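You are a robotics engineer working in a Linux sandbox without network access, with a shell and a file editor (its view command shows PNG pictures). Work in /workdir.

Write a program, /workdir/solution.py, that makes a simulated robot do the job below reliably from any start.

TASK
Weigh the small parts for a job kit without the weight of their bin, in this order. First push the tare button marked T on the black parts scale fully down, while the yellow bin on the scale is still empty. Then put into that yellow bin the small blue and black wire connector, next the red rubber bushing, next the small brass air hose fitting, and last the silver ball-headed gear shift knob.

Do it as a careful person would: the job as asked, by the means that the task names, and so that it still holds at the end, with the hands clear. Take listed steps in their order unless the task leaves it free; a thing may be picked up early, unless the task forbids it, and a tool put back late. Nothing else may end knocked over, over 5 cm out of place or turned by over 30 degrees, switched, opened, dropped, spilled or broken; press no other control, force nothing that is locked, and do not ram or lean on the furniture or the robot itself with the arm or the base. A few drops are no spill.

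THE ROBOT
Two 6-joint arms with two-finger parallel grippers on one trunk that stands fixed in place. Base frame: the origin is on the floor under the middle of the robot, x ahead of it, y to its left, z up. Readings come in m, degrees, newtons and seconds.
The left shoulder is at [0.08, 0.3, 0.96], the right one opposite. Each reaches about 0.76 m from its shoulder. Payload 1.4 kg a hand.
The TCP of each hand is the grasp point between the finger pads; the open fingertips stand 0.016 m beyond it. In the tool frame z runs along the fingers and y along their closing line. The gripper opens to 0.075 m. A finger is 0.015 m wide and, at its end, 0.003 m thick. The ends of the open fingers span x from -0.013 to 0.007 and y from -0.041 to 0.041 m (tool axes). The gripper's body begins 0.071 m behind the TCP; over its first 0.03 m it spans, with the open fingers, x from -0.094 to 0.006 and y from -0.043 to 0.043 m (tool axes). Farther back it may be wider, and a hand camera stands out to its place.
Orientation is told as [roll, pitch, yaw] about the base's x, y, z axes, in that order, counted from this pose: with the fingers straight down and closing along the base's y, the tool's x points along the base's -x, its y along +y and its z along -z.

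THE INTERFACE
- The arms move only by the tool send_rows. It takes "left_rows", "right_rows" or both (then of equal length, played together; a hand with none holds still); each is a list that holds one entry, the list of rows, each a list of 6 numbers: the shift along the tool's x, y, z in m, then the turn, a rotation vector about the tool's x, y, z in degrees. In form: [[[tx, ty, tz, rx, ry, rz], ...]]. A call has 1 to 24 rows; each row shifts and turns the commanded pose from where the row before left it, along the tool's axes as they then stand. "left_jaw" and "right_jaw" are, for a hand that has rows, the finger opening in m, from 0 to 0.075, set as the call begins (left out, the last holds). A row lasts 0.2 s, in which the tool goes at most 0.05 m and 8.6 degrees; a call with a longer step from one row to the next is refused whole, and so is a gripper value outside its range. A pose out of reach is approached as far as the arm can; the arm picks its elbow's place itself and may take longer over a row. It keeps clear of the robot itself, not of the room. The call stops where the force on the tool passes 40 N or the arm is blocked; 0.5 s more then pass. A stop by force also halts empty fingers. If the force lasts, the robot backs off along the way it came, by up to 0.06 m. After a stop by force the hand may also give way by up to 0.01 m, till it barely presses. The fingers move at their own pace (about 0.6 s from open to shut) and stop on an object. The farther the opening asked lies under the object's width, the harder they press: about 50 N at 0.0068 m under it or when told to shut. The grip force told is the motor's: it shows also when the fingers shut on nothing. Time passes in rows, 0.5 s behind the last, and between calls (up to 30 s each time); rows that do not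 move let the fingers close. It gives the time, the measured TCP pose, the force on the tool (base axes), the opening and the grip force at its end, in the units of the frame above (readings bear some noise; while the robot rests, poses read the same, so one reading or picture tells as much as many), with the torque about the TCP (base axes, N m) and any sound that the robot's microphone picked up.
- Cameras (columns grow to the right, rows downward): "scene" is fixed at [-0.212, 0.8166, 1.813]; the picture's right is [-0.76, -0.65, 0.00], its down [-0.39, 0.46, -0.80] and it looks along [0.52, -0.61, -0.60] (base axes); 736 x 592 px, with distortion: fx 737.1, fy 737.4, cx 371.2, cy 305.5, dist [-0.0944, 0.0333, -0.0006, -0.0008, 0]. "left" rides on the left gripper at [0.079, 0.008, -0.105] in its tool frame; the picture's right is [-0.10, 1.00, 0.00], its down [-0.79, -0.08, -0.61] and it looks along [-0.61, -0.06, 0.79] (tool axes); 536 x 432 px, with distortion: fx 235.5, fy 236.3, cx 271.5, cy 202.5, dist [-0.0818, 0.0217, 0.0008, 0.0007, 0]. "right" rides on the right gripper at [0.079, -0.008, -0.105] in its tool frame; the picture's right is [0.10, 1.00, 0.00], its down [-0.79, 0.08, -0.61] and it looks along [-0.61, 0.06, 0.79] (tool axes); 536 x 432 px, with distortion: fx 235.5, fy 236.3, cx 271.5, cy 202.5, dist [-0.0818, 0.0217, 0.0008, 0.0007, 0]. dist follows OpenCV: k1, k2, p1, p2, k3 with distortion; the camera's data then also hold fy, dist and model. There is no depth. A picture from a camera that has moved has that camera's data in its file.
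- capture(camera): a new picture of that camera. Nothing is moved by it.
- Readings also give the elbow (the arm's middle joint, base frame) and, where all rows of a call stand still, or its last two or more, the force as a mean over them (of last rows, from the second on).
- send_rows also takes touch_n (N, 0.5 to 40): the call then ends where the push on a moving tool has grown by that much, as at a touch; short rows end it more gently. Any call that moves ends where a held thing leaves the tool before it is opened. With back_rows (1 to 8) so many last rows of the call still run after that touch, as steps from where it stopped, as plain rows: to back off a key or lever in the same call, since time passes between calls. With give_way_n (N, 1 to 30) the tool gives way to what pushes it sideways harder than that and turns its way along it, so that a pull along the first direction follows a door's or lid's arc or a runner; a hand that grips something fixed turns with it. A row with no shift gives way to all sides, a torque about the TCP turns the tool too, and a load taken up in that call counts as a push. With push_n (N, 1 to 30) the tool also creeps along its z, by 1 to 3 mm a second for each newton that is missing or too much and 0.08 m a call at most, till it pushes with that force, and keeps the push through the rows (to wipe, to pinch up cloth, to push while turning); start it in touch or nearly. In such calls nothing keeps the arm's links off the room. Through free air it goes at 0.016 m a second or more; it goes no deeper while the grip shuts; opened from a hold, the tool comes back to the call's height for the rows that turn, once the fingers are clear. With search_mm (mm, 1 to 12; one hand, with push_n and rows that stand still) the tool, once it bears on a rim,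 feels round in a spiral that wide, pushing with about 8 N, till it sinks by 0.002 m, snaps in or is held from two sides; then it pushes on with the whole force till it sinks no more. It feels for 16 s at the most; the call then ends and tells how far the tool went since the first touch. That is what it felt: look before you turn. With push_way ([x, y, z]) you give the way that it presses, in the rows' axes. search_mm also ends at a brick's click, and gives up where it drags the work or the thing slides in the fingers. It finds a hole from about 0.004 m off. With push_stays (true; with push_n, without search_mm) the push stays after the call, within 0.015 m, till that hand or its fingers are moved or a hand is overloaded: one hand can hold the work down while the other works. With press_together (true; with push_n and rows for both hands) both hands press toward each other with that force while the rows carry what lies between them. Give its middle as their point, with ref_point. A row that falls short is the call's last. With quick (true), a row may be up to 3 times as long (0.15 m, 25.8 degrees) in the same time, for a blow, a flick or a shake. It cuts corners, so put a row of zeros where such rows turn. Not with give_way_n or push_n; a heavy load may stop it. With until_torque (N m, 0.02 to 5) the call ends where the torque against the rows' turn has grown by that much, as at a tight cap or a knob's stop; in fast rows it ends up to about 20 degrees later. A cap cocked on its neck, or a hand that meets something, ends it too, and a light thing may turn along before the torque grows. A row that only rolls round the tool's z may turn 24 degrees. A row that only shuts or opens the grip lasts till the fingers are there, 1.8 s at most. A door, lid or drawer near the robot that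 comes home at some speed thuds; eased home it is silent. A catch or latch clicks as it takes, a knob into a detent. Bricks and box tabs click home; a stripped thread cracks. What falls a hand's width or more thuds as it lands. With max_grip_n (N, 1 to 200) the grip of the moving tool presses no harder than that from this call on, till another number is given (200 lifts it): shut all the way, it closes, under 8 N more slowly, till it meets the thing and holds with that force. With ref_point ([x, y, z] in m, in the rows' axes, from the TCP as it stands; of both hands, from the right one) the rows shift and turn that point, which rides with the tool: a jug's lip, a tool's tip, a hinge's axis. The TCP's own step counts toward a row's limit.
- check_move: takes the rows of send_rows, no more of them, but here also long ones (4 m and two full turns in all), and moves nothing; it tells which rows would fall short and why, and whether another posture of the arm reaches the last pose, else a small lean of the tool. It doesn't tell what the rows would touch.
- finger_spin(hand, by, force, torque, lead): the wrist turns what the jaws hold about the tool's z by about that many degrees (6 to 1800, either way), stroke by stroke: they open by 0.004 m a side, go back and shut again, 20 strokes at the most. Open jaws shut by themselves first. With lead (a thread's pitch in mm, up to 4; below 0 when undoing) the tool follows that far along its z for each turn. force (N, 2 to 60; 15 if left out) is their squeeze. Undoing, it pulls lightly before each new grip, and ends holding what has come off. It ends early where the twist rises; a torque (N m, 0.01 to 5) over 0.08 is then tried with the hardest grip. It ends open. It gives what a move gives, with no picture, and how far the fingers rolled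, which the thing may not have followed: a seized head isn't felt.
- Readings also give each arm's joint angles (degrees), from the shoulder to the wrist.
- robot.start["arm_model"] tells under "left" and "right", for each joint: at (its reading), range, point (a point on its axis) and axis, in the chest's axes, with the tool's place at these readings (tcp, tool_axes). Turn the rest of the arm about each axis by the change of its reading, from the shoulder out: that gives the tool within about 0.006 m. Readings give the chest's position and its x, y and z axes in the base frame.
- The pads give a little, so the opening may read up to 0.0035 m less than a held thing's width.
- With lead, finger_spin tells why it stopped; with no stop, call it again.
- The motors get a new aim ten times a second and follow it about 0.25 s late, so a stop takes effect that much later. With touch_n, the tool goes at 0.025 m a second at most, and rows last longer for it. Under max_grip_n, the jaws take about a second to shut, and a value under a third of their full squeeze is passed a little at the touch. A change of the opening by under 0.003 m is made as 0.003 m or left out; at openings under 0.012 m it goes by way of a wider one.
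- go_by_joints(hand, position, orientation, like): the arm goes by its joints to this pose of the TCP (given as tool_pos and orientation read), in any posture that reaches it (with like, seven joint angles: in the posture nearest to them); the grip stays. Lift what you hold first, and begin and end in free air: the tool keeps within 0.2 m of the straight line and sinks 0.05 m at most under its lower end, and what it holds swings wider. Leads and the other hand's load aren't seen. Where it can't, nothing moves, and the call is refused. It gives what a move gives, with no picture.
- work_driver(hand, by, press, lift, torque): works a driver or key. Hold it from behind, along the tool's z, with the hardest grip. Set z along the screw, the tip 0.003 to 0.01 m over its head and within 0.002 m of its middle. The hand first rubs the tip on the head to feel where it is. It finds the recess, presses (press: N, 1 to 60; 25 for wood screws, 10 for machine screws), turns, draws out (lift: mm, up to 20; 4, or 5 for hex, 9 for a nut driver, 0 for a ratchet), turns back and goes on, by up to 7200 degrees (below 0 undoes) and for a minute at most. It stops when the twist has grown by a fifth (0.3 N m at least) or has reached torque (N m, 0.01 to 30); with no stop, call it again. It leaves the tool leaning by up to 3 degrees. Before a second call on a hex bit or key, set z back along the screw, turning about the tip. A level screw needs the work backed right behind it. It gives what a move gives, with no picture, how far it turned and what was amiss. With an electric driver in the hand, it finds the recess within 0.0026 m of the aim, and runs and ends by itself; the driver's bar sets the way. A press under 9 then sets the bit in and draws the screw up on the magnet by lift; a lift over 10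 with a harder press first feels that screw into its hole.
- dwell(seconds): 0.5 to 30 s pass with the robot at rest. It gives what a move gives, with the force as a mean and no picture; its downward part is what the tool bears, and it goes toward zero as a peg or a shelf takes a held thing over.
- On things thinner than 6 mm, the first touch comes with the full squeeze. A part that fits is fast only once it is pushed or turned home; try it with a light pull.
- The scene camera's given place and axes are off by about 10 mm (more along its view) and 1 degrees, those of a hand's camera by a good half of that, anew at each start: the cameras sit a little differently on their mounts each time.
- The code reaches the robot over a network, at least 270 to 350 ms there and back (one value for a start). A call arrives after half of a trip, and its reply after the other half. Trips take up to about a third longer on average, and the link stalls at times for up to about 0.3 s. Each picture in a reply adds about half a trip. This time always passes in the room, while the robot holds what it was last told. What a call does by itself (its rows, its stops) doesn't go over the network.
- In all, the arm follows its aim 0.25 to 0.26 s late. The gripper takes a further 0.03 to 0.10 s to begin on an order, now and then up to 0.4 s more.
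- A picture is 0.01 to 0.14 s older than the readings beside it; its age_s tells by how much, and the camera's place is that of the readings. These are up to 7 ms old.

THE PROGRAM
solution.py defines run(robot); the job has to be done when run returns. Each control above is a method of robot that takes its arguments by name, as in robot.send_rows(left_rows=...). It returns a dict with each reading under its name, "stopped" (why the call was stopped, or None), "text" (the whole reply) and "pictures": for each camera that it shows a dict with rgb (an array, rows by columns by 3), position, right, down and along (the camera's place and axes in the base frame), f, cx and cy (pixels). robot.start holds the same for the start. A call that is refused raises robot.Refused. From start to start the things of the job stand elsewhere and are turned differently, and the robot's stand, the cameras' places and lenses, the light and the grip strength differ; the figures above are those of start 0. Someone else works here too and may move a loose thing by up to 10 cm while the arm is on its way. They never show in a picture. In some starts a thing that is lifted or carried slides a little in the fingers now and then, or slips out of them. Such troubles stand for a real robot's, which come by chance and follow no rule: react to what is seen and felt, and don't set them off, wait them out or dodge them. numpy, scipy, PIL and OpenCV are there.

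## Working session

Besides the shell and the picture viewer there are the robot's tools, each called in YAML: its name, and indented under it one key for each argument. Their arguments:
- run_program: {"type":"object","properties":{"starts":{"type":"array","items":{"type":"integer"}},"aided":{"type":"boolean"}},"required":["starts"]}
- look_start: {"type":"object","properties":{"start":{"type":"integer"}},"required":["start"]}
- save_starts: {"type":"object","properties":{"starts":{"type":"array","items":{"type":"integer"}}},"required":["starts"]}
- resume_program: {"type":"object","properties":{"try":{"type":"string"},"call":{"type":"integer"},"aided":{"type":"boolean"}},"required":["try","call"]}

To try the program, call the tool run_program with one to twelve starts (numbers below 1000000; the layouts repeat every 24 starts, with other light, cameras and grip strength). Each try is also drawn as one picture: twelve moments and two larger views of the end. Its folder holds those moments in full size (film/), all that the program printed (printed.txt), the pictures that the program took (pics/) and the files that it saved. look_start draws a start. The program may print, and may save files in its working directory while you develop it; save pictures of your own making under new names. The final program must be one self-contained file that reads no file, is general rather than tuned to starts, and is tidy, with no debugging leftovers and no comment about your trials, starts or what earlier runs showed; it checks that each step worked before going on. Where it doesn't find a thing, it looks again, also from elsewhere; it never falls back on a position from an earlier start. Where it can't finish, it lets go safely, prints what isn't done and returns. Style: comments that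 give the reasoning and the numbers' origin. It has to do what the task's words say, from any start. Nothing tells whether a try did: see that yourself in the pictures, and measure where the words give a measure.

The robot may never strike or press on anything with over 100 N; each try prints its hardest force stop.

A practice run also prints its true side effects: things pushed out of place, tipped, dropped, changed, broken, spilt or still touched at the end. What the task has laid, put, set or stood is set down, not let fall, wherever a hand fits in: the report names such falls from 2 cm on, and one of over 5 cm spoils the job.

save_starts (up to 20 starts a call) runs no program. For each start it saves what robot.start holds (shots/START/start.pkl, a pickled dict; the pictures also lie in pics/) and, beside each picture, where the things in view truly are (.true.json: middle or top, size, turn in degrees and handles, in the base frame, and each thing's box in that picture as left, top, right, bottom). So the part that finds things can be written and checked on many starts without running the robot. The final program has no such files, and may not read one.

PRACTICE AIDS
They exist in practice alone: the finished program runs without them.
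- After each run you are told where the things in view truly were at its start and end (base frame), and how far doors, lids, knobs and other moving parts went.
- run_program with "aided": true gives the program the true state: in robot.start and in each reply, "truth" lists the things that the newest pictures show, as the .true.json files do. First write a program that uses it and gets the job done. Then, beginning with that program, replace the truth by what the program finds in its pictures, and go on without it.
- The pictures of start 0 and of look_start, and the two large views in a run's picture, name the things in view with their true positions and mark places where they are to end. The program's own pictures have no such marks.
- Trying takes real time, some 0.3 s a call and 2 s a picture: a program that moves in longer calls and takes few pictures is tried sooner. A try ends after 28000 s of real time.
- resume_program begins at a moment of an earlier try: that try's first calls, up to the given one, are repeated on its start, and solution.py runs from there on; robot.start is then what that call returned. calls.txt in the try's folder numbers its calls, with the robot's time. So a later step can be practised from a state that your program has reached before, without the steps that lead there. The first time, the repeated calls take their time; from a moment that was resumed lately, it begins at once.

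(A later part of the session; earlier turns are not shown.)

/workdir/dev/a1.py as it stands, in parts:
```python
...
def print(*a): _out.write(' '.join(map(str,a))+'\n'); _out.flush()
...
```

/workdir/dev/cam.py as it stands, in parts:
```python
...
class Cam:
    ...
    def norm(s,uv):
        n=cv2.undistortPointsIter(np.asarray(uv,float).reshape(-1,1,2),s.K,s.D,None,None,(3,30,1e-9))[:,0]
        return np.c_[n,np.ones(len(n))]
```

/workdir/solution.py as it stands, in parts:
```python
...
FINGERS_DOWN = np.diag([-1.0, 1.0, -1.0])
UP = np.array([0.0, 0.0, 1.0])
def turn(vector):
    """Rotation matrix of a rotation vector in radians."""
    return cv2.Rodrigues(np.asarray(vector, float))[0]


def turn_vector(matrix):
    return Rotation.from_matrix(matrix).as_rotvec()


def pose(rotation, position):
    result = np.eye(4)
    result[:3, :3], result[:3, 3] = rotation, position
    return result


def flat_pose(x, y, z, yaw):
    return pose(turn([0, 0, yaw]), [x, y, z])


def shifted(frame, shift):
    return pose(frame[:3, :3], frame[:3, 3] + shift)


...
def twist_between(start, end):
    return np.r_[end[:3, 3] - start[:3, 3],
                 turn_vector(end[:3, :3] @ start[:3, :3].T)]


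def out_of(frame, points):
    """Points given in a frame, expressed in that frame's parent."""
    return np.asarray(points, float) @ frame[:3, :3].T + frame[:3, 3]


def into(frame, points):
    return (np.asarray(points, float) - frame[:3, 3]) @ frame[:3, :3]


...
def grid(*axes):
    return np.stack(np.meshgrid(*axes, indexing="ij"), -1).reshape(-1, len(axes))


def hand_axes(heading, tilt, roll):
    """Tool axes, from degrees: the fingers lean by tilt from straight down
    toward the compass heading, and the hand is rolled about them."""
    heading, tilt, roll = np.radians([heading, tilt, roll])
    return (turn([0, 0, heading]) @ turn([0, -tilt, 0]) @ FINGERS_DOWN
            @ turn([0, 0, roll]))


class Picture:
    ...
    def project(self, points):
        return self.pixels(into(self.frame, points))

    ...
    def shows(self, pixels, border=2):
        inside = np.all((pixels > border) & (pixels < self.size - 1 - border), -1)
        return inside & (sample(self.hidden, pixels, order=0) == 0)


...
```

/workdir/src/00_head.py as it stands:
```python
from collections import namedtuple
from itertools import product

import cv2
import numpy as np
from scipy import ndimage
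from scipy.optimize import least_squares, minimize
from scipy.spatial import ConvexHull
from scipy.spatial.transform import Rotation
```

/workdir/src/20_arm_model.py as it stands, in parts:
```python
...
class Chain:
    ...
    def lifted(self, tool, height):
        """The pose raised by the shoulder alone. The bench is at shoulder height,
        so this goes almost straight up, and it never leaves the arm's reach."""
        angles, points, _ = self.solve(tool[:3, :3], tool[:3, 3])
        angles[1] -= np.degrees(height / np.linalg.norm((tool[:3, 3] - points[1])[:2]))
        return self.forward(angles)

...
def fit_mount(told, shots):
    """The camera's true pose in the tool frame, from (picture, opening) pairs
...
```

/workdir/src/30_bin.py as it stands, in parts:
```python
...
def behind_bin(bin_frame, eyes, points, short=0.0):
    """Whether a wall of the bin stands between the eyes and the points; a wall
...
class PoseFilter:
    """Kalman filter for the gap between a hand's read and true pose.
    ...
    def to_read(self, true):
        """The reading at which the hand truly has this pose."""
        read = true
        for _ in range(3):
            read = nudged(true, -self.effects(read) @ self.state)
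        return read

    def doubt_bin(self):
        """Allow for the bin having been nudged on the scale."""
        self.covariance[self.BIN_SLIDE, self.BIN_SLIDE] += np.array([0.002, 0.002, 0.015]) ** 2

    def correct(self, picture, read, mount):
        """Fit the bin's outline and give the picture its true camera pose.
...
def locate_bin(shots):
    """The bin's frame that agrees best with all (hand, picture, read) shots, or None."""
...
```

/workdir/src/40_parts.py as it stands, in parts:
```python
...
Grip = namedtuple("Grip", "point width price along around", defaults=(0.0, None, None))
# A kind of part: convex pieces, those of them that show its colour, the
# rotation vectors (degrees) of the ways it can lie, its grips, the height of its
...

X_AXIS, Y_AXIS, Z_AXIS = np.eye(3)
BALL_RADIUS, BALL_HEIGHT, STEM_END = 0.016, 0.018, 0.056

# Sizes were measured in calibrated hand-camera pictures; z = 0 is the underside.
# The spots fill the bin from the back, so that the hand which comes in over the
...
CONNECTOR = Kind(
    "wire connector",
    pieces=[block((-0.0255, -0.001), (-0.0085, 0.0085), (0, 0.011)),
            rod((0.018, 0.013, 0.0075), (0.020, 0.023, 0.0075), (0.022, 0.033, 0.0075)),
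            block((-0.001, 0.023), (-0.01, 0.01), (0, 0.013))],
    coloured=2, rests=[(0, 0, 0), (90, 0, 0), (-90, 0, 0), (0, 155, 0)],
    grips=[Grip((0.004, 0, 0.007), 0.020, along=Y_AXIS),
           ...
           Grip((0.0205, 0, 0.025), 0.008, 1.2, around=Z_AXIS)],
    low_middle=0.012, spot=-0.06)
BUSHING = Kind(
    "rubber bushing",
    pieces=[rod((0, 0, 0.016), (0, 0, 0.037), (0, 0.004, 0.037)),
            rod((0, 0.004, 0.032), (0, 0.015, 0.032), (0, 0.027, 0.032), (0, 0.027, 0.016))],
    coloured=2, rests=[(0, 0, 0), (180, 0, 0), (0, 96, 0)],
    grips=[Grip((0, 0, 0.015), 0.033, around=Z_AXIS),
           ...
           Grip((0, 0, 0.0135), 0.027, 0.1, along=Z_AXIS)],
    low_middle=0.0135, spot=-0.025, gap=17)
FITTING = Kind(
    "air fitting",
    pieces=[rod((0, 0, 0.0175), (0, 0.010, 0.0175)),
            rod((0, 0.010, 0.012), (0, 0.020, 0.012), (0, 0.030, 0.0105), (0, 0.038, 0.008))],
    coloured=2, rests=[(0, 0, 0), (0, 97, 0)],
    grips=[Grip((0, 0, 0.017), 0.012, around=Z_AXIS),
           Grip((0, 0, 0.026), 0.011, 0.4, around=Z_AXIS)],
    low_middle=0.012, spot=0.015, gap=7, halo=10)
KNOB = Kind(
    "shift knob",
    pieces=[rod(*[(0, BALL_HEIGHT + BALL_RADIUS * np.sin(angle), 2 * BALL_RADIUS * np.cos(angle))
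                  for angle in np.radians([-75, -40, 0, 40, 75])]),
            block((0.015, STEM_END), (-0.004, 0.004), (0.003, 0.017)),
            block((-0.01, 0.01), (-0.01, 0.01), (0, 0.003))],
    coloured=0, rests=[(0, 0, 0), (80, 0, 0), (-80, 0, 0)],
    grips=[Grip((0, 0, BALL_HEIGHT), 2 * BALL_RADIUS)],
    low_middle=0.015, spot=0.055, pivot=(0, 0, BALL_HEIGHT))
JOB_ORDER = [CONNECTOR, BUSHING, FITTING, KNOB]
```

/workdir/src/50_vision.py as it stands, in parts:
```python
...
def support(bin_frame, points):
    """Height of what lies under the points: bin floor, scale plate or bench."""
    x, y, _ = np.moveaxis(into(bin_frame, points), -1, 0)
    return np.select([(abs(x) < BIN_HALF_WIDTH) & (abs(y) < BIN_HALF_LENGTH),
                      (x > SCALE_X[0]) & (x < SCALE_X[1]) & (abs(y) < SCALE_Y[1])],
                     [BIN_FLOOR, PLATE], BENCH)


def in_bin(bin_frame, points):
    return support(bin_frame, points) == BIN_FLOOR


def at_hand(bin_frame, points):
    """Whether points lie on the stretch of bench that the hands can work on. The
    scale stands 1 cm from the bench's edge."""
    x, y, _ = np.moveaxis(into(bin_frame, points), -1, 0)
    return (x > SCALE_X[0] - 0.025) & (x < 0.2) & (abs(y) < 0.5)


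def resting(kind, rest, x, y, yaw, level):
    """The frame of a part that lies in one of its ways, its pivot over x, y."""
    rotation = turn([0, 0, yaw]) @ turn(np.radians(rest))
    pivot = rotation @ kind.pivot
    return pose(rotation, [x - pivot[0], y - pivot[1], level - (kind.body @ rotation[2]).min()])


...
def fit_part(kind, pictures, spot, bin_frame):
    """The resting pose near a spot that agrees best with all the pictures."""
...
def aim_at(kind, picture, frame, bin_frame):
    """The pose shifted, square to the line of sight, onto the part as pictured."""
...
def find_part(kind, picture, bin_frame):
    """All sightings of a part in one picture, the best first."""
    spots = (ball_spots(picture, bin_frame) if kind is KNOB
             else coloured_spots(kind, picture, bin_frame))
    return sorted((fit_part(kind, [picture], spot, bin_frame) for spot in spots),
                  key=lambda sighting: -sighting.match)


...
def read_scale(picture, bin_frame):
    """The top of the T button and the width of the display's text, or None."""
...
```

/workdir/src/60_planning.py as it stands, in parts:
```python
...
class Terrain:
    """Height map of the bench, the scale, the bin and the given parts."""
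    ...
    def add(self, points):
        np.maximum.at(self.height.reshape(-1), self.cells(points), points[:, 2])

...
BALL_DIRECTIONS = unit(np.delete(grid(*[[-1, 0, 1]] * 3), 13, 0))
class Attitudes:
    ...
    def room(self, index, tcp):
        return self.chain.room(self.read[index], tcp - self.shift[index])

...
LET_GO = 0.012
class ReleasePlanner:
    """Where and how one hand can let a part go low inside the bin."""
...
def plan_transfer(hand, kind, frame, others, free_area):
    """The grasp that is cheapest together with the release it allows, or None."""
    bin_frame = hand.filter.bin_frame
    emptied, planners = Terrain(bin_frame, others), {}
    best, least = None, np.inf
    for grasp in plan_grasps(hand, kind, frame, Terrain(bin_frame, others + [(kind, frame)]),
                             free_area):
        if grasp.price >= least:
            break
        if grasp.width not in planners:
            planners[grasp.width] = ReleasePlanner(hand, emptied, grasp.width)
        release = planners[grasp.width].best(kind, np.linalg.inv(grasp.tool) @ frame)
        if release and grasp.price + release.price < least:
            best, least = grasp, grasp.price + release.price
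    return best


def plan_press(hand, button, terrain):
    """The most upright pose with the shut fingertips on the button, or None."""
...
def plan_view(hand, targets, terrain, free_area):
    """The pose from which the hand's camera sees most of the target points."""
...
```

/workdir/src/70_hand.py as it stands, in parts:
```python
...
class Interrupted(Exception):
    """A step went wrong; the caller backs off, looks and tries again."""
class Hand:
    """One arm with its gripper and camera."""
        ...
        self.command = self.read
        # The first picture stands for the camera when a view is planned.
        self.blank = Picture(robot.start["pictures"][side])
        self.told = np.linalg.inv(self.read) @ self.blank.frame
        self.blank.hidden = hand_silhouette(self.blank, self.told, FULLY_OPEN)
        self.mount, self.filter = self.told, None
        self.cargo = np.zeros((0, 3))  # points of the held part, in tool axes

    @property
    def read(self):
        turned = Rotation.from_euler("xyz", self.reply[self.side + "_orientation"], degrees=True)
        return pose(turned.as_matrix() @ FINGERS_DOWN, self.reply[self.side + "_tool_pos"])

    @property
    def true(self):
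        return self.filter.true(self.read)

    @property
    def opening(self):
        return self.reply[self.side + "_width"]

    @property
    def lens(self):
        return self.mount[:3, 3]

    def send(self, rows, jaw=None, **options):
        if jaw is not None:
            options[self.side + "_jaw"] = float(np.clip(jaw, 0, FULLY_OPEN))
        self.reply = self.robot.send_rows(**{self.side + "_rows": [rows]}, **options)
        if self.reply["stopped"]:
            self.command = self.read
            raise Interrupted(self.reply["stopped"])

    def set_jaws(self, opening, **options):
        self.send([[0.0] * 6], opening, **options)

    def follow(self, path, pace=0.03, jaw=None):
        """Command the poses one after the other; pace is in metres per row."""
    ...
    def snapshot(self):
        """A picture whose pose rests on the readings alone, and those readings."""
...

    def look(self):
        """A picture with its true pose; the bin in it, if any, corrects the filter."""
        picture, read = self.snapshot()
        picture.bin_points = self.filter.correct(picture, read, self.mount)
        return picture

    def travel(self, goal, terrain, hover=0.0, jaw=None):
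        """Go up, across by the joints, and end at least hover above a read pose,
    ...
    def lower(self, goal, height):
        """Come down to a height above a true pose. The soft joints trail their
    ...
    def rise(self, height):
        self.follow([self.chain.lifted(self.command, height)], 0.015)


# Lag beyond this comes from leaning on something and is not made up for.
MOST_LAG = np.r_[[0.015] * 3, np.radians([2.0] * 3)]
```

```bash
cd /workdir; python - <<'E'
p='/workdir/src/40_parts.py'; s=open(p).read()
old=s[s.index("# A kind of part: convex pieces"):s.index("X_AXIS, Y_AXIS")]
new='''

@dataclass(eq=False)
class Kind:
    """What is known of one part, in its own frame; z = 0 is its underside."""

    name: str
    pieces: list  # convex, each as a cloud of points
    rests: list  # the ways it can lie, as rotation vectors in degrees
    grips: list
    low_middle: float  # height of its middle when it lies
    spot: float  # its preferred place along the bin
    sure: float  # a match that other things on the bench hardly reach
    coloured: int = 2  # so many pieces, from the first, show its colour
    gap: int = 1  # mm; highlights and holes up to this size count as coloured
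    halo: int = 30  # mm; its colour within this distance speaks against a match
    pivot: tuple = None  # the point by which it is found; else its middle

    def __post_init__(self):
        self.body = np.concatenate(self.pieces)
        self.middle = (self.body.min(0) + self.body.max(0)) / 2
        self.pivot = self.middle if self.pivot is None else np.array(self.pivot)


'''
s=s.replace(old,new)
s=s.replace("coloured=2, rests","rests").replace("coloured=0, rests","rests")
s=s.replace("spot=-0.06)","spot=-0.06, sure=0.58)").replace("spot=-0.025, gap","spot=-0.025, sure=0.78, gap").replace("spot=0.015, gap","spot=0.015, sure=0.73, gap").replace("spot=0.055, pivot","spot=0.055, sure=0.68, pivot")
s=s.replace("# Sizes were measured in calibrated hand-camera pictures; z = 0 is the underside.","# Sizes were measured in calibrated hand-camera pictures.")
open(p,'w').write(s)

p='/workdir/src/00_head.py'; s=open(p).read()
s='''"""Tare the parts scale, then put four small parts into its yellow bin, in order.

The arms are soft and their readings are off by degrees, so nothing is done by
dead reckoning: the bin serves as a landmark for both hand cameras, each part is
matched with a simple model of its shape, and grasps and releases are searched
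against a height map so that the hand sets each part down low inside the bin.
Lengths are in metres and in the base frame unless said otherwise.
"""
'''+s.replace("from itertools","from dataclasses import dataclass\nfrom itertools")
open(p,'w').write(s)

p='/workdir/src/70_hand.py'; s=open(p).read()
s=s.replace('''        self.reply = self.robot.send_rows(**{self.side + "_rows": [rows]}, **options)
''','''        try:
            self.reply = self.robot.send_rows(**{self.side + "_rows": [rows]}, **options)
        except self.robot.Refused as refusal:
            self.command = self.read
            raise Interrupted(refusal) from refusal
''')
s=s.replace('''    def send(self, rows''','''    @property
    def holding(self):
        # The thinnest place that is gripped reads over 6 mm.
        return len(self.cargo) > 0 and self.opening > 0.003

    def lookout(self, inward):
        """A read pose high over the bench's edge, turned toward the other hand by
        so many degrees, from which the camera sees this side of the bench."""
        bearing = -self.sign * inward
        place = self.chain.root + turn([0, 0, np.radians(bearing)]) @ [0.36, 0, 0]
        return pose(hand_axes(bearing, 33, 0), [*place[:2], BENCH + 0.2])

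    def send(self, rows''')
s=s.replace('''    def look(self):''','''    def calibrate(self):
        """Rise from below the bench's top and find how the camera really sits, by
        the outline of the fingers against the wall."""
        self.follow([pose(FINGERS_DOWN, [0.3, 0.3 * self.sign, 1.0])], 0.04, FULLY_OPEN)
        best = 0.5
        for heading in (0, -20, 20):
            self.follow([pose(hand_axes(heading * self.sign, 62, 0),
                              [0.4, 0.3 * self.sign, 1.22])], 0.04)
            mount, share = fit_mount(self.told, [(self.snapshot()[0], self.opening)])
            if share > best:
                self.mount, best = mount, share
            if share > 0.8:
                break

    def look(self):''')
open(p,'w').write(s)
E
cat > src/80_job.py <<'E'

# -------------------------------------------------------------------- the job

class GivenUp(Exception):
    """A step has failed in every way that there is to do it."""


# A sighting may match this much less than a sure one and still be worth a look.
DOUBTFUL = 0.17
# Two sightings this close together are of the same thing, not moved since.
SAME_PLACE = 0.015
# "0 g" is 28 mm wide on the display, and each further digit adds 9 mm.
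ZERO_WIDTH = 0.0325
# Holds parts of a few dozen grams with much to spare, and only dents the rubber.
GRIP_FORCE = 30
# In the bin's frame: its floor, the display with the button, and the strip that
# it hides from the robot.
BIN_TARGETS = grid(np.linspace(-0.04, 0.04, 5), np.linspace(-0.075, 0.075, 7), [0.012])
PANEL_TARGETS = grid([-0.12, -0.09], np.linspace(-0.07, 0.04, 5), [0.003])
BEHIND_TARGETS = grid([0.07, 0.10, 0.13], np.linspace(-0.12, 0.12, 7), [0.0])


def apart(kind, first, second):
    return np.linalg.norm(out_of(first, kind.pivot) - out_of(second, kind.pivot))


class Job:
    """The steps of the job and what is known of the bench meanwhile."""

    def __init__(self, robot):
        self.hands = [Hand(robot, side) for side in ("left", "right")]
        self.bin_frame = None
        self.places = {}  # kind: its frame where it was last known to be
        self.pictures = {}  # kind: the picture that showed it there
        self.failures = []  # (kind, frame) where a grasp came to nothing
        self.handled = set()  # kinds that have been lifted
        # Before the bench there is only air.
        self.free_area = grid([0.1, 0.4], [-0.4, 0.4], [0.0])

    def others(self, kind):
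        return [(other, frame) for other, frame in self.places.items() if other is not kind]

    def terrain(self):
        return Terrain(self.bin_frame, self.places.items())

    def nearest_first(self, spot):
        return sorted(self.hands, key=lambda hand: np.linalg.norm(hand.chain.root - spot))

    def park(self, hand):
        if np.abs(hand.command - hand.lookout(0)).max() > 0.01:
            hand.travel(hand.lookout(0), self.terrain(), jaw=FULLY_OPEN)

    def move(self, hand, goal, hover=0.0, jaw=None):
        """Travel to a read pose, once the other hand is out of the way."""
        self.park(self.hands[hand is self.hands[0]])
        return hand.travel(goal, self.terrain(), hover, jaw)

    # ---- looking

    def survey(self):
        """Locate the bin and take a first look at the parts."""
        shots = []
        for hand in self.hands:
            hand.calibrate()
        for inwards in ([22, 0], [35, 10, 0]):
            for hand, inward in product(self.hands, inwards):
                hand.follow([hand.lookout(inward)])
                shots.append((hand, *hand.snapshot()))
            self.bin_frame = locate_bin(shots)
            if self.bin_frame is not None:
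                break
        else:
            raise GivenUp("the yellow bin was not found")
        for hand in self.hands:
            hand.filter = PoseFilter(hand.chain, self.bin_frame)
        for hand, picture, read in shots:
            hand.filter.correct(picture, read, hand.mount)
        self.free_area = np.r_[self.free_area, out_of(self.bin_frame, grid(SCALE_X, SCALE_Y, [0]))]
        # The knob goes first, since its stem may mirror the colour of brass.
        for kind in (KNOB, CONNECTOR, BUSHING, FITTING):
            self.seek(kind, [picture for _, picture, _ in shots], enough=np.inf)
        return [picture for _, picture, _ in shots]

    def views(self, *regions):
        """Pictures of each region of target points from close by, by the nearer
        hand; then from the lookouts; then from close by, by the other hand."""
        for rank in (0, 1):
            for targets in regions:
                hand = self.nearest_first(targets.mean(0))[rank]
                tool = plan_view(hand, targets, self.terrain(), self.free_area)
                if tool is not None:
                    self.move(hand, hand.filter.to_read(tool), jaw=FULLY_OPEN)
                    yield hand.look()
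            for hand, inward in product(self.hands, [] if rank else [22, 0]):
                self.move(hand, hand.lookout(inward), jaw=FULLY_OPEN)
                yield hand.look()

    def credit(self, kind, sighting):
        """By how much a sighting is better than sure, given what else is known."""
        spot = out_of(sighting.frame, kind.pivot)
        inside = in_bin(self.bin_frame, spot)
        if not at_hand(self.bin_frame, spot) or inside and kind not in self.handled:
            return -np.inf
        if not inside and any(np.linalg.norm(out_of(frame, other.body) - spot, axis=1).min() < 0.01
                              for other, frame in self.others(kind)):
            return -np.inf
        expected = kind in self.places and (
            apart(kind, sighting.frame, self.places[kind]) < (0.04 if inside else SAME_PLACE))
        failures = sum(other is kind and apart(kind, sighting.frame, frame) < SAME_PLACE
                       for other, frame in self.failures)
        # In the bin the light is yellow and parts hide each other: all match less.
        return sighting.match - kind.sure + DOUBTFUL * expected + 0.07 * inside - 0.08 * failures

    def seek(self, kind, pictures, enough=0.0):
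        """Go through pictures until one shows the part well enough, and note the
        best sighting. Tells whether there was any worth noting."""
        best, most = None, -DOUBTFUL
        for picture in pictures:
            for sighting in find_part(kind, picture, self.bin_frame):
                credit = self.credit(kind, sighting)
                if credit > most:
                    best, most = (sighting.frame, picture), credit
            if most >= enough:
                break
        if best is not None:
            self.places[kind], self.pictures[kind] = best
            if most >= 0:
                self.free_area = np.r_[self.free_area, best[0][:3, 3] + 0.045 * BALL_DIRECTIONS]
        return best is not None

    def search(self, kind):
        """Seek a part where it was last known to be, and then everywhere."""
        regions = [out_of(self.bin_frame, BIN_TARGETS), out_of(self.bin_frame, BEHIND_TARGETS)]
        if kind in self.places:
            spot = out_of(self.places[kind], kind.pivot)
            if not in_bin(self.bin_frame, spot):
                regions.insert(0, spot + grid([-0.04, 0, 0.04], [-0.04, 0, 0.04], [0]))
        return self.seek(kind, self.views(*regions))

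    def locate(self, kind):
        """Find a part's pose from two pictures, the second one from close by."""
        for _ in range(3):
            frame, picture = self.places.get(kind), self.pictures.get(kind)
            if not self.search(kind):
                raise GivenUp(f"the {kind.name} was not found")
            if picture is not None and apart(kind, frame, self.places[kind]) < SAME_PLACE:
                self.places[kind] = fit_part(
                    kind, [picture, self.pictures[kind]],
                    out_of(self.places[kind], kind.pivot), self.bin_frame).frame
                return

    def read_panel(self, pictures=()):
        """The scale's button and display, from these pictures or else from new ones."""
        for picture in chain(pictures, self.views(out_of(self.bin_frame, PANEL_TARGETS))):
            panel = read_scale(picture, self.bin_frame)
            if panel is not None:
                return panel
        raise GivenUp("the scale's display and T button were not found")

    # ---- taring

    def press(self, hand, button, depth):
        tool = plan_press(hand, button, self.terrain())
        if tool is None:
            raise Interrupted("the button is out of reach")
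        self.move(hand, hand.filter.to_read(tool), 0.06, jaw=0.0)
        for height in (0.035, 0.015):
            panel = read_scale(hand.look(), self.bin_frame)
            if panel is not None and np.linalg.norm(panel.button - button) < SAME_PLACE:
                tool, button = shifted(tool, panel.button - button), panel.button
            hand.lower(tool, height)
        hand.lower(tool, 0.006)
        hand.follow([shifted(hand.command, -(0.006 + depth) * UP)], 0.004)

    def tare(self, pictures):
        """Push T down to its stop, until the display shows zero."""
        button = self.read_panel(pictures).button
        nearer, farther = self.nearest_first(button)
        # The arm yields 1 mm for each 0.45 N, so aiming 18 mm below the button
        # presses with some 8 N; its stroke is only 2 mm.
        for hand, depth in [(nearer, 0.018), (nearer, 0.03), (farther, 0.03), (nearer, 0.05)]:
            with suppress(Interrupted):
                self.press(hand, button, depth)
            hand.rise(0.05 + depth)
            button, text_width = self.read_panel([hand.look()])
            if text_width < ZERO_WIDTH:
                return
        raise GivenUp("the display does not go to zero")

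    # ---- moving a part

    def choose_grasp(self, kind):
        """The hand and the grasp for a part, or None. The farther hand is asked
        only where the nearer one has no good way."""
        frame, plans = self.places[kind], []
        for hand in self.nearest_first(frame[:3, 3]):
            grasp = plan_transfer(hand, kind, frame, self.others(kind), self.free_area)
            if grasp is not None:
                plans.append((hand, grasp))
                if grasp.price < 9:
                    break
        return min(plans, key=lambda plan: plan[1].price, default=None)

    def grip(self, hand, kind, grasp):
        """Close the jaws on a part. Tells its pose in the tool frame."""
        planned = frame = self.places[kind]
        tool = grasp.tool
        self.move(hand, hand.filter.to_read(tool), 0.06, jaw=grasp.opening)
        for height in (0.06, 0.025):
            hand.lower(tool, height)
            picture, spot = hand.look(), out_of(frame, kind.pivot)
            if (picture.shows(picture.project(spot[None]))[0]
                    and not behind_bin(self.bin_frame, picture.frame[:3, 3], spot)):
                match, frame = aim_at(kind, picture, frame, self.bin_frame)
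                if match < kind.sure - 0.3 or apart(kind, frame, planned) > 0.01:
                    raise Interrupted("the part is no longer where it was seen")
                tool = shifted(grasp.tool, frame[:3, 3] - planned[:3, 3])
        for height in (0.008, 0):
            hand.lower(tool, height)
        hand.set_jaws(0, max_grip_n=GRIP_FORCE)
        held = np.linalg.inv(hand.true) @ frame
        hand.cargo = out_of(held, kind.body)
        if not hand.holding:
            self.failures.append((kind, frame))
            raise Interrupted("the jaws shut on nothing")
        return held

    def set_down(self, hand, tool, width):
        """Carry the held part to a true pose of the tool and let go there."""
        hand.rise(0.04)
        height = self.move(hand, hand.filter.to_read(tool), 0.04)
        hand.look()
        for share in (0.8, 0.5, 0.2, 0):
            hand.lower(tool, share * height)
        if not hand.holding:
            raise Interrupted("the jaws are empty")
        hand.let_go(width + LET_GO)

    def transfer(self, hand, kind, grasp):
        """Take a part to the bin. Tells whether it was set down there."""
        try:
            held = self.grip(hand, kind, grasp)
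        except Interrupted:
            hand.let_go(grasp.opening)
            return False
        taken_at, width = hand.true, max(grasp.width, hand.opening)
        del self.places[kind], self.pictures[kind]
        self.handled.add(kind)
        release = ReleasePlanner(hand, self.terrain(), width).best(kind, held)
        try:
            if release is None:
                raise Interrupted("held like this, it does not fit into the bin")
            self.set_down(hand, release.tool, width)
            frame, done = shifted(release.tool @ held, -release.fall * UP), True
        except Interrupted:
            frame, done = self.recover(hand, kind, held, taken_at, width), False
        self.places[kind] = frame
        for each in self.hands:
            each.filter.doubt_bin()
        return done

    def recover(self, hand, kind, held, taken_at, width):
        """After a broken-off carry, put the part back if it is still held. Tells
        where it probably lies."""
        if hand.holding:
            with suppress(Interrupted):
                self.set_down(hand, taken_at, width)
                return taken_at @ held
        spot = out_of(hand.true @ held, kind.pivot)
        hand.let_go(hand.opening + LET_GO * hand.holding)
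        return resting(kind, kind.rests[0], *spot[:2], 0, support(self.bin_frame, spot))

    def lies_in_bin(self, kind):
        return in_bin(self.bin_frame, out_of(self.places[kind], kind.pivot))

    def put_in(self, kind):
        """Set a part down in the bin, and see that it lies there. One that has
        fallen in is taken up again and set down, if the hand can get at it."""
        for _ in range(7):
            self.locate(kind)
            plan = self.choose_grasp(kind)
            if plan is None and self.lies_in_bin(kind):
                print(f"The {kind.name} slipped from the fingers and fell into the bin.")
                return
            if plan is None:
                self.failures.append((kind, self.places[kind]))
            elif self.transfer(plan[0], kind, plan[1]):
                # If it shows nowhere, the others hide it where it was let go.
                self.search(kind)
                if self.lies_in_bin(kind):
                    return
        raise GivenUp(f"the {kind.name} could not be gripped and carried")

    def withdraw(self):
        """Leave both hands open and clear of everything."""
        for hand in self.hands:
            if hand.filter is not None:
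                with suppress(Interrupted):
                    self.park(hand)


def run(robot):
    job = Job(robot)
    steps = [("taring the scale", lambda: job.tare(job.survey()))]
    steps += [(f"putting the {kind.name} in", partial(job.put_in, kind)) for kind in JOB_ORDER]
    try:
        while steps:
            steps[0][1]()
            del steps[0]
    except (GivenUp, Interrupted) as reason:
        print(f"Stopped, because {reason}. Not done: {', '.join(name for name, _ in steps)}.")
    job.withdraw()
E
python - <<'E'
p='/workdir/src/00_head.py'; s=open(p).read()
s=s.replace("from dataclasses import dataclass\nfrom itertools import product","from contextlib import suppress\nfrom dataclasses import dataclass\nfrom functools import partial\nfrom itertools import chain, product")
open(p,'w').write(s)
p='/workdir/src/70_hand.py'; s=open(p).read()
s=s.replace('''        self.follow([self.chain.lifted(self.command, height)], 0.015)
''','''        self.follow([self.chain.lifted(self.command, height)], 0.015)

    def let_go(self, opening):
        """Open the jaws so far and rise clear of what they held."""
        self.cargo = self.cargo[:0]
        self.set_jaws(opening)
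        self.rise(0.05)
''')
open(p,'w').write(s)
p='/workdir/src/60_planning.py'; s=open(p).read()
s=s.replace("best, least = grasp, grasp.price + release.price","least = grasp.price + release.price\n            best = grasp._replace(price=least)")
open(p,'w').write(s)
E
cat > dev/spy.py <<'E'

# ---- dev logging
import pickle,time,traceback
NAMES=dict(zip([k.name for k in JOB_ORDER],['wire connector','sway bar bushing','air fitting','shift knob']))
LOG=[]; TRUTH={}; _out=open('out.txt','w'); NOW={}
def log(*a): _out.write(' '.join(map(str,a))+'\n'); _out.flush()
def mm(v): return (np.asarray(v)*1000).round().astype(int).tolist()
class Spy:
    def __init__(s,r): s.r=r; s.start=r.start; s.Refused=r.Refused; TRUTH.update({t['name']:t for t in r.start.get('truth',[])})
    def send_rows(s,**k):
        o=s.r.send_rows(**k); NOW['t']=o['clock']
        if o['stopped'] or 'sound' in o['text'].lower(): log('   !! %.0f'%o['clock'],o['stopped'],[l for l in o['text'].split('\n') if 'sound' in l.lower()])
        return o
    def capture(s,**k):
        o=s.r.capture(**k); TRUTH.update({t['name']:t for t in o.get('truth',[])}); return o
def tpos(k,B):
    t=TRUTH.get(NAMES[k.name]); b=TRUTH.get('parts bin')
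    if not t: return ''
    TB=flat_pose(*b['centre'][:2],PLATE,np.radians(b['yaw']-180))
    return 'truth %s yaw %d tilt %d'%(mm(into(TB,t['centre'])),t['yaw'],t['tilt'])
def desc(h,T):
    z=T[:3,2]; hd=np.degrees(np.arctan2(z[1],z[0])); tl=np.degrees(np.arccos(-z[2])); rl=np.degrees(turn_vector(hand_axes(hd,tl,0).T@T[:3,:3])[2])
    R=h.filter.to_read(T); return '%s h%d t%d r%d room%d'%(h.side,hd,tl,rl,h.chain.room(R[:3,:3],R[:3,3]))
def pdesc(k,F,B): return '%s yaw %d tilt %d'%(mm(into(B,out_of(F,k.middle))),np.degrees(np.arctan2(F[1,0],F[0,0])),np.degrees(np.arccos(np.clip(F[2,2],-1,1))))
def keep(h,p,B):
    import sys
    f=sys._getframe(2); tag=f.f_code.co_name+' '+NOW.get('kind','')
    d=dict(p.__dict__); d['rgb']=cv2.imencode('.png',p.rgb)[1]; d['hidden']=cv2.imencode('.png',p.hidden)[1]; p.index=len(LOG)
    LOG.append(dict(tag=tag,side=h.side,pic=d,truth=dict(TRUTH),bin=B,mount=h.mount,opening=h.opening,cargo=h.cargo,state=h.filter.state.copy(),read=h.read)); log('   look',len(LOG)-1,h.side,tag,getattr(p,'bin_points',''))
def wrap(owner,name):
    def deco(f):
        old=getattr(owner,name) if owner else globals()[name]
        def new(*a,**k): return f(old,*a,**k)
        setattr(owner,name,new) if owner else globals().__setitem__(name,new)
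    return deco
@wrap(Hand,'look')
def _(old,h):
    p=old(h); keep(h,p,h.filter.bin_frame); return p
@wrap(Hand,'lower')
def _(old,h,G,z):
    e=old(h,G,z)
    if z==0 or abs(e[:3]).max()>0.016: log('   lower',round(z,3),'err',mm(e[:3]),np.degrees(e[3:]).round().astype(int).tolist(),'lag',mm(twist_between(h.read,h.command)[:3]))
    return e
@wrap(None,'fit_mount')
def _(old,*a):
    r=old(*a); log('mount %.2f'%r[1]); return r
@wrap(None,'locate_bin')
def _(old,shots):
    r=old(shots); NOW['shots']=shots; log('bin',r is not None and (mm(r[:2,3]),round(np.degrees(turn_vector(r[:3,:3])[2]),1)),TRUTH.get('parts bin',{}).get('centre')); return r
@wrap(Job,'credit')
def _(old,j,k,s):
    if 'shots' in NOW:
        for h,p,r in NOW.pop('shots'): keep(h,p,j.bin_frame)
    c=old(j,k,s)
    if c>-0.3 or s.match>k.sure-.1: log('     %s match %.2f credit %.2f'%(k.name[-7:],s.match,c),pdesc(k,s.frame,j.bin_frame))
    return c
@wrap(Job,'seek')
def _(old,j,k,*a,**kw):
    r=old(j,k,*a,**kw); log('  seek',k.name,r and pdesc(k,j.places[k],j.bin_frame),r and 'pic %d'%j.pictures[k].index,tpos(k,j.bin_frame)); return r
@wrap(Job,'locate')
def _(old,j,k):
    NOW['kind']=k.name.split()[1]; log('LOCATE',k.name,'clock',NOW.get('t')); old(j,k); log('  located',pdesc(k,j.places[k],j.bin_frame),tpos(k,j.bin_frame))
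@wrap(None,'plan_transfer')
def _(old,h,k,*a):
    t=time.process_time(); g=old(h,k,*a); log('  plan',g and 'price %.1f w%d open%d %s'%(g.price,g.width*1000,g.opening*1000,desc(h,g.tool)),'cpu %.0f'%(time.process_time()-t))
    NOW.setdefault('plans',[]).append(dict(side=h.side,kind=k.name,frame=a[0],others=[(o.name,f) for o,f in a[1]],free=a[2],state=h.filter.state.copy(),mount=h.mount,bin=h.filter.bin_frame)); return g
@wrap(None,'aim_at')
def _(old,k,p,F,B):
    r=old(k,p,F,B); log('   aim %.2f'%r.match,mm(r.frame[:3,3]-F[:3,3])); return r
@wrap(None,'read_scale')
def _(old,p,B):
    r=old(p,B); log('   panel',r and (mm(into(B,r.button)),mm(r.text_width))); return r
@wrap(Job,'press')
def _(old,j,h,b,d):
    old(j,h,b,d); log('  pressed',h.side,mm(out_of(h.true,FINGERTIP)-b),h.reply[h.side+'_ft_force'])
@wrap(Job,'grip')
def _(old,j,h,k,g):
    try: r=old(j,h,k,g)
    except Interrupted as e: log('  GRIP FAILED',e); raise
    log('  gripped',h.opening,h.reply[h.side+'_finger_force']); NOW['held']=k,r; return r
@wrap(Job,'set_down')
def _(old,j,h,T,w):
    k,held=NOW['held']; log('  set down',desc(h,T),pdesc(k,T@held,j.bin_frame),'fall',mm(out_of(T@held,k.middle)[2]-BIN_FLOOR-k.low_middle))
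    try: old(j,h,T,w)
    except Interrupted as e: log('  CARRY FAILED',e,'at',pdesc(k,h.true@held,j.bin_frame)); raise
_run=run
def run(robot):
    try: _run(Spy(robot))
    except Exception: log(traceback.format_exc()); raise
    finally:
        log('END',NOW.get('t'),'bin',TRUTH.get('parts bin',{}).get('centre'),TRUTH.get('parts bin',{}).get('yaw')); pickle.dump(LOG,open('log.pkl','wb')); pickle.dump(NOW.get('plans'),open('plans.pkl','wb'))
E
cat src/[0-9]*.py dev/spy.py > solution.py; python -m pyflakes solution.py 2>&1 | head; python -c "import ast;ast.parse(open('solution.py').read())"
```

```text
python3.13: No module named pyflakes
```

run_program:
  starts: [0,7,4]
  aided: true

```text
start 0: the program ran to its end; ended at 254 s after 116 calls; force stops 0; side effects: none; picture: runs/010_start0/film.png
truly, at the start (base frame, m): parts scale tare button middle [0.494, -0.015, 0.949], slid to -0.0 (shut 0.0, open 0.002); wire connector middle [0.49, -0.146, 0.947], turned -6.0 degrees; parts bin middle [0.598, 0.04, 0.986], turned 180.0 degrees; sway bar bushing middle [0.617, -0.146, 0.943], turned 3.0 degrees; air fitting middle [0.515, 0.384, 0.949], turned -102.0 degrees; shift knob middle [0.574, 0.192, 0.947], turned 102.0 degrees; onboard air compressor middle [0.67, -0.312, 0.984], turned -170.0 degrees; wheel cleaner bottle middle [0.577, 0.513, 1.042], turned -120.0 degrees; parts scale middle [0.58, 0.04, 0.939], turned -90.0 degrees; shop vacuum switch middle [0.582, 0.025, 0.677], turned to -0.0 degrees (shut 0.0, open 50.0); vacuum floor nozzle middle [0.694, 0.218, 0.673], turned -90.0 degrees
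truly, at the end (base frame, m): parts scale tare button middle [0.494, -0.015, 0.949], slid to -0.0 (shut 0.0, open 0.002); wire connector middle [0.607, 0.005, 0.968], turned 11.0 degrees; parts bin middle [0.598, 0.04, 0.985], turned 180.0 degrees; sway bar bushing middle [0.616, 0.058, 0.964], turned 13.0 degrees; air fitting middle [0.592, 0.085, 0.97], turned -129.0 degrees; shift knob middle [0.58, 0.035, 0.974], turned 107.0 degrees; onboard air compressor middle [0.67, -0.312, 0.984], turned -170.0 degrees; wheel cleaner bottle middle [0.577, 0.513, 1.042], turned -120.0 degrees; parts scale middle [0.58, 0.04, 0.939], turned -90.0 degrees; bench grinder switch middle [0.759, 0.315, 0.961], turned to -0.0 degrees (shut 0.0, open 50.0); sunglasses middle [0.745, -0.16, 0.95], turned -180.0 degrees; race number card middle [0.653, 0.008, 0.93], its own corners [[0.539, -0.044, 0.931], [0.735, -0.086, 0.93], [0.766, 0.06, 0.93], [0.571, 0.103, 0.93]], 100% lying open; compressor bracket middle [0.689, -0.594, 0.974], turned -165.0 degrees; bench grinder stone middle [0.845, 0.18, 1.045], turned to 0.0 degrees (shut 0.0, open 360.0)
truly, parts that move: parts scale tare button slides from 0 (shut) to 2 (open) mm: -0 at the start, -0 to 2 on the way, -0 at the end; shop vacuum switch turns from 0 (shut) to 50 (open) degrees: -0 at the start, -0 to -0 on the way, -0 at the end; bench grinder switch turns from 0 (shut) to 50 (open) degrees: -0 at the start, -0 to -0 on the way, -0 at the end; bench grinder stone turns from 0 (shut) to 360 (open) degrees: 0 at the start, 0 to 0 on the way, 0 at the end; bench grinder wire wheel turns from 0 (shut) to 360 (open) degrees: 0 at the start, 0 to 0 on the way, 0 at the end; bench vise jaw slides from 0 (shut) to 90 (open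) mm: 30 at the start, 30 to 30 on the way, 30 at the end; bench vise screw handle turns from -1800 (shut) to 3600 (open) degrees: -0 at the start, -0 to -0 on the way, -0 at the end

start 7: the program ran to its end; ended at 430 s after 189 calls; force stops 0; side effects: none; picture: runs/010_start7/film.png
truly, at the start (base frame, m): parts scale tare button middle [0.494, -0.115, 0.949], slid to -0.0 (shut 0.0, open 0.002); wire connector middle [0.531, -0.265, 0.947], turned 78.0 degrees; parts bin middle [0.598, -0.06, 0.986], turned 180.0 degrees; sway bar bushing middle [0.591, -0.216, 0.943], turned 101.0 degrees; air fitting middle [0.634, 0.228, 0.949], turned 17.0 degrees; shift knob middle [0.627, 0.091, 0.947], turned 26.0 degrees; wheel cleaner bottle middle [0.577, 0.413, 1.042], turned -120.0 degrees; parts scale middle [0.58, -0.06, 0.939], turned -90.0 degrees; onboard air compressor middle [0.67, -0.412, 0.984], turned -170.0 degrees; bench vise screw handle middle [0.411, 0.67, 0.94], turned to -0.0 degrees (shut -1800.0, open 3600.0); race number card middle [0.653, -0.092, 0.93], its own corners [[0.539, -0.144, 0.931], [0.735, -0.186, 0.93], [0.766, -0.04, 0.93], [0.571, 0.003, 0.93]], 100% lying open; shop vacuum switch middle [0.582, -0.075, 0.677], turned to -0.0 degrees (shut 0.0, open 50.0); bench vise jaw middle [0.5, 0.67, 1.014], slid to 0.03 (shut 0.0, open 0.09); sunglasses middle [0.745, -0.26, 0.95], turned -180.0 degrees
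truly, at the end (base frame, m): parts scale tare button middle [0.494, -0.115, 0.949], slid to -0.0 (shut 0.0, open 0.002); wire connector middle [0.59, -0.114, 0.968], turned 33.0 degrees; parts bin middle [0.598, -0.06, 0.985], turned -180.0 degrees; sway bar bushing middle [0.612, -0.046, 0.964], turned 98.0 degrees; air fitting middle [0.631, 0.001, 0.97], turned -73.0 degrees; shift knob middle [0.587, -0.028, 0.968], turned 29.0 degrees; wheel cleaner bottle middle [0.577, 0.413, 1.042], turned -120.0 degrees; onboard air compressor middle [0.67, -0.412, 0.984], turned -170.0 degrees; parts scale middle [0.58, -0.06, 0.939], turned -90.0 degrees; race number card middle [0.653, -0.092, 0.93], its own corners [[0.539, -0.144, 0.931], [0.735, -0.186, 0.93], [0.766, -0.04, 0.93], [0.571, 0.003, 0.93]], 100% lying open; sunglasses middle [0.745, -0.26, 0.95], turned -180.0 degrees; bench grinder switch middle [0.759, 0.215, 0.961], turned to -0.0 degrees (shut 0.0, open 50.0); bench vise jaw middle [0.5, 0.67, 1.014], slid to 0.03 (shut 0.0, open 0.09); bench vise screw handle middle [0.411, 0.67, 0.94], turned to -0.0 degrees (shut -1800.0, open 3600.0); bench grinder wire wheel middle [0.845, 0.35, 1.045], turned to 0.0 degrees (shut 0.0, open 360.0)
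truly, parts that move: parts scale tare button slides from 0 (shut) to 2 (open) mm: -0 at the start, -0 to 2 on the way, -0 at the end; bench vise screw handle turns from -1800 (shut) to 3600 (open) degrees: -0 at the start, -0 to -0 on the way, -0 at the end; shop vacuum switch turns from 0 (shut) to 50 (open) degrees: -0 at the start, -0 to -0 on the way, -0 at the end; bench vise jaw slides from 0 (shut) to 90 (open) mm: 30 at the start, 30 to 30 on the way, 30 at the end; bench grinder switch turns from 0 (shut) to 50 (open) degrees: -0 at the start, -0 to -0 on the way, -0 at the end; bench grinder wire wheel turns from 0 (shut) to 360 (open) degrees: 0 at the start, 0 to 0 on the way, 0 at the end; bench grinder stone turns from 0 (shut) to 360 (open) degrees: 0 at the start, 0 to 0 on the way, 0 at the end
The shift knob slipped from the fingers and fell into the bin.

start 4: the program ran to its end; ended at 277 s after 120 calls; force stops 0; side effects: none; picture: runs/010_start4/film.png
truly, at the start (base frame, m): parts scale tare button middle [0.494, -0.065, 0.949], slid to -0.0 (shut 0.0, open 0.002); wire connector middle [0.498, -0.209, 0.947], turned 112.0 degrees; parts bin middle [0.598, -0.01, 0.986], turned 180.0 degrees; sway bar bushing middle [0.57, -0.223, 0.943], turned -150.0 degrees; air fitting middle [0.603, 0.263, 0.949], turned -17.0 degrees; shift knob middle [0.552, 0.138, 0.947], turned -170.0 degrees; wheel cleaner bottle middle [0.577, 0.463, 1.042], turned -120.0 degrees; onboard air compressor middle [0.67, -0.362, 0.984], turned -170.0 degrees; parts scale middle [0.58, -0.01, 0.939], turned -90.0 degrees; race number card middle [0.653, -0.042, 0.93], its own corners [[0.539, -0.094, 0.931], [0.735, -0.136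, 0.93], [0.766, 0.01, 0.93], [0.571, 0.053, 0.93]], 100% lying open; shop vacuum switch middle [0.582, -0.025, 0.677], turned to -0.0 degrees (shut 0.0, open 50.0)
truly, at the end (base frame, m): parts scale tare button middle [0.494, -0.065, 0.949], slid to -0.0 (shut 0.0, open 0.002); wire connector middle [0.615, -0.055, 0.968], turned 104.0 degrees; parts bin middle [0.599, -0.01, 0.985], turned -180.0 degrees; sway bar bushing middle [0.61, 0.028, 0.964], turned -146.0 degrees; air fitting middle [0.618, -0.014, 0.97], turned -45.0 degrees; shift knob middle [0.591, -0.06, 0.977], turned 163.0 degrees; wheel cleaner bottle middle [0.577, 0.463, 1.042], turned -120.0 degrees; onboard air compressor middle [0.67, -0.362, 0.984], turned -170.0 degrees; parts scale middle [0.58, -0.01, 0.939], turned -90.0 degrees; sunglasses middle [0.745, -0.21, 0.95], turned -180.0 degrees; bench grinder switch middle [0.759, 0.265, 0.961], turned to -0.0 degrees (shut 0.0, open 50.0); race number card middle [0.653, -0.042, 0.93], its own corners [[0.539, -0.094, 0.931], [0.735, -0.136, 0.93], [0.766, 0.01, 0.93], [0.571, 0.053, 0.93]], 100% lying open; bench grinder wire wheel middle [0.845, 0.4, 1.045], turned to 0.0 degrees (shut 0.0, open 360.0)
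truly, parts that move: parts scale tare button slides from 0 (shut) to 2 (open) mm: -0 at the start, -0 to 2 on the way, -0 at the end; shop vacuum switch turns from 0 (shut) to 50 (open) degrees: -0 at the start, -0 to -0 on the way, -0 at the end; bench grinder switch turns from 0 (shut) to 50 (open) degrees: -0 at the start, -0 to -0 on the way, -0 at the end; bench grinder wire wheel turns from 0 (shut) to 360 (open) degrees: 0 at the start, 0 to 0 on the way, 0 at the end; bench vise jaw slides from 0 (shut) to 90 (open) mm: 30 at the start, 30 to 30 on the way, 30 at the end; bench grinder stone turns from 0 (shut) to 360 (open) degrees: 0 at the start, 0 to 0 on the way, 0 at the end
```

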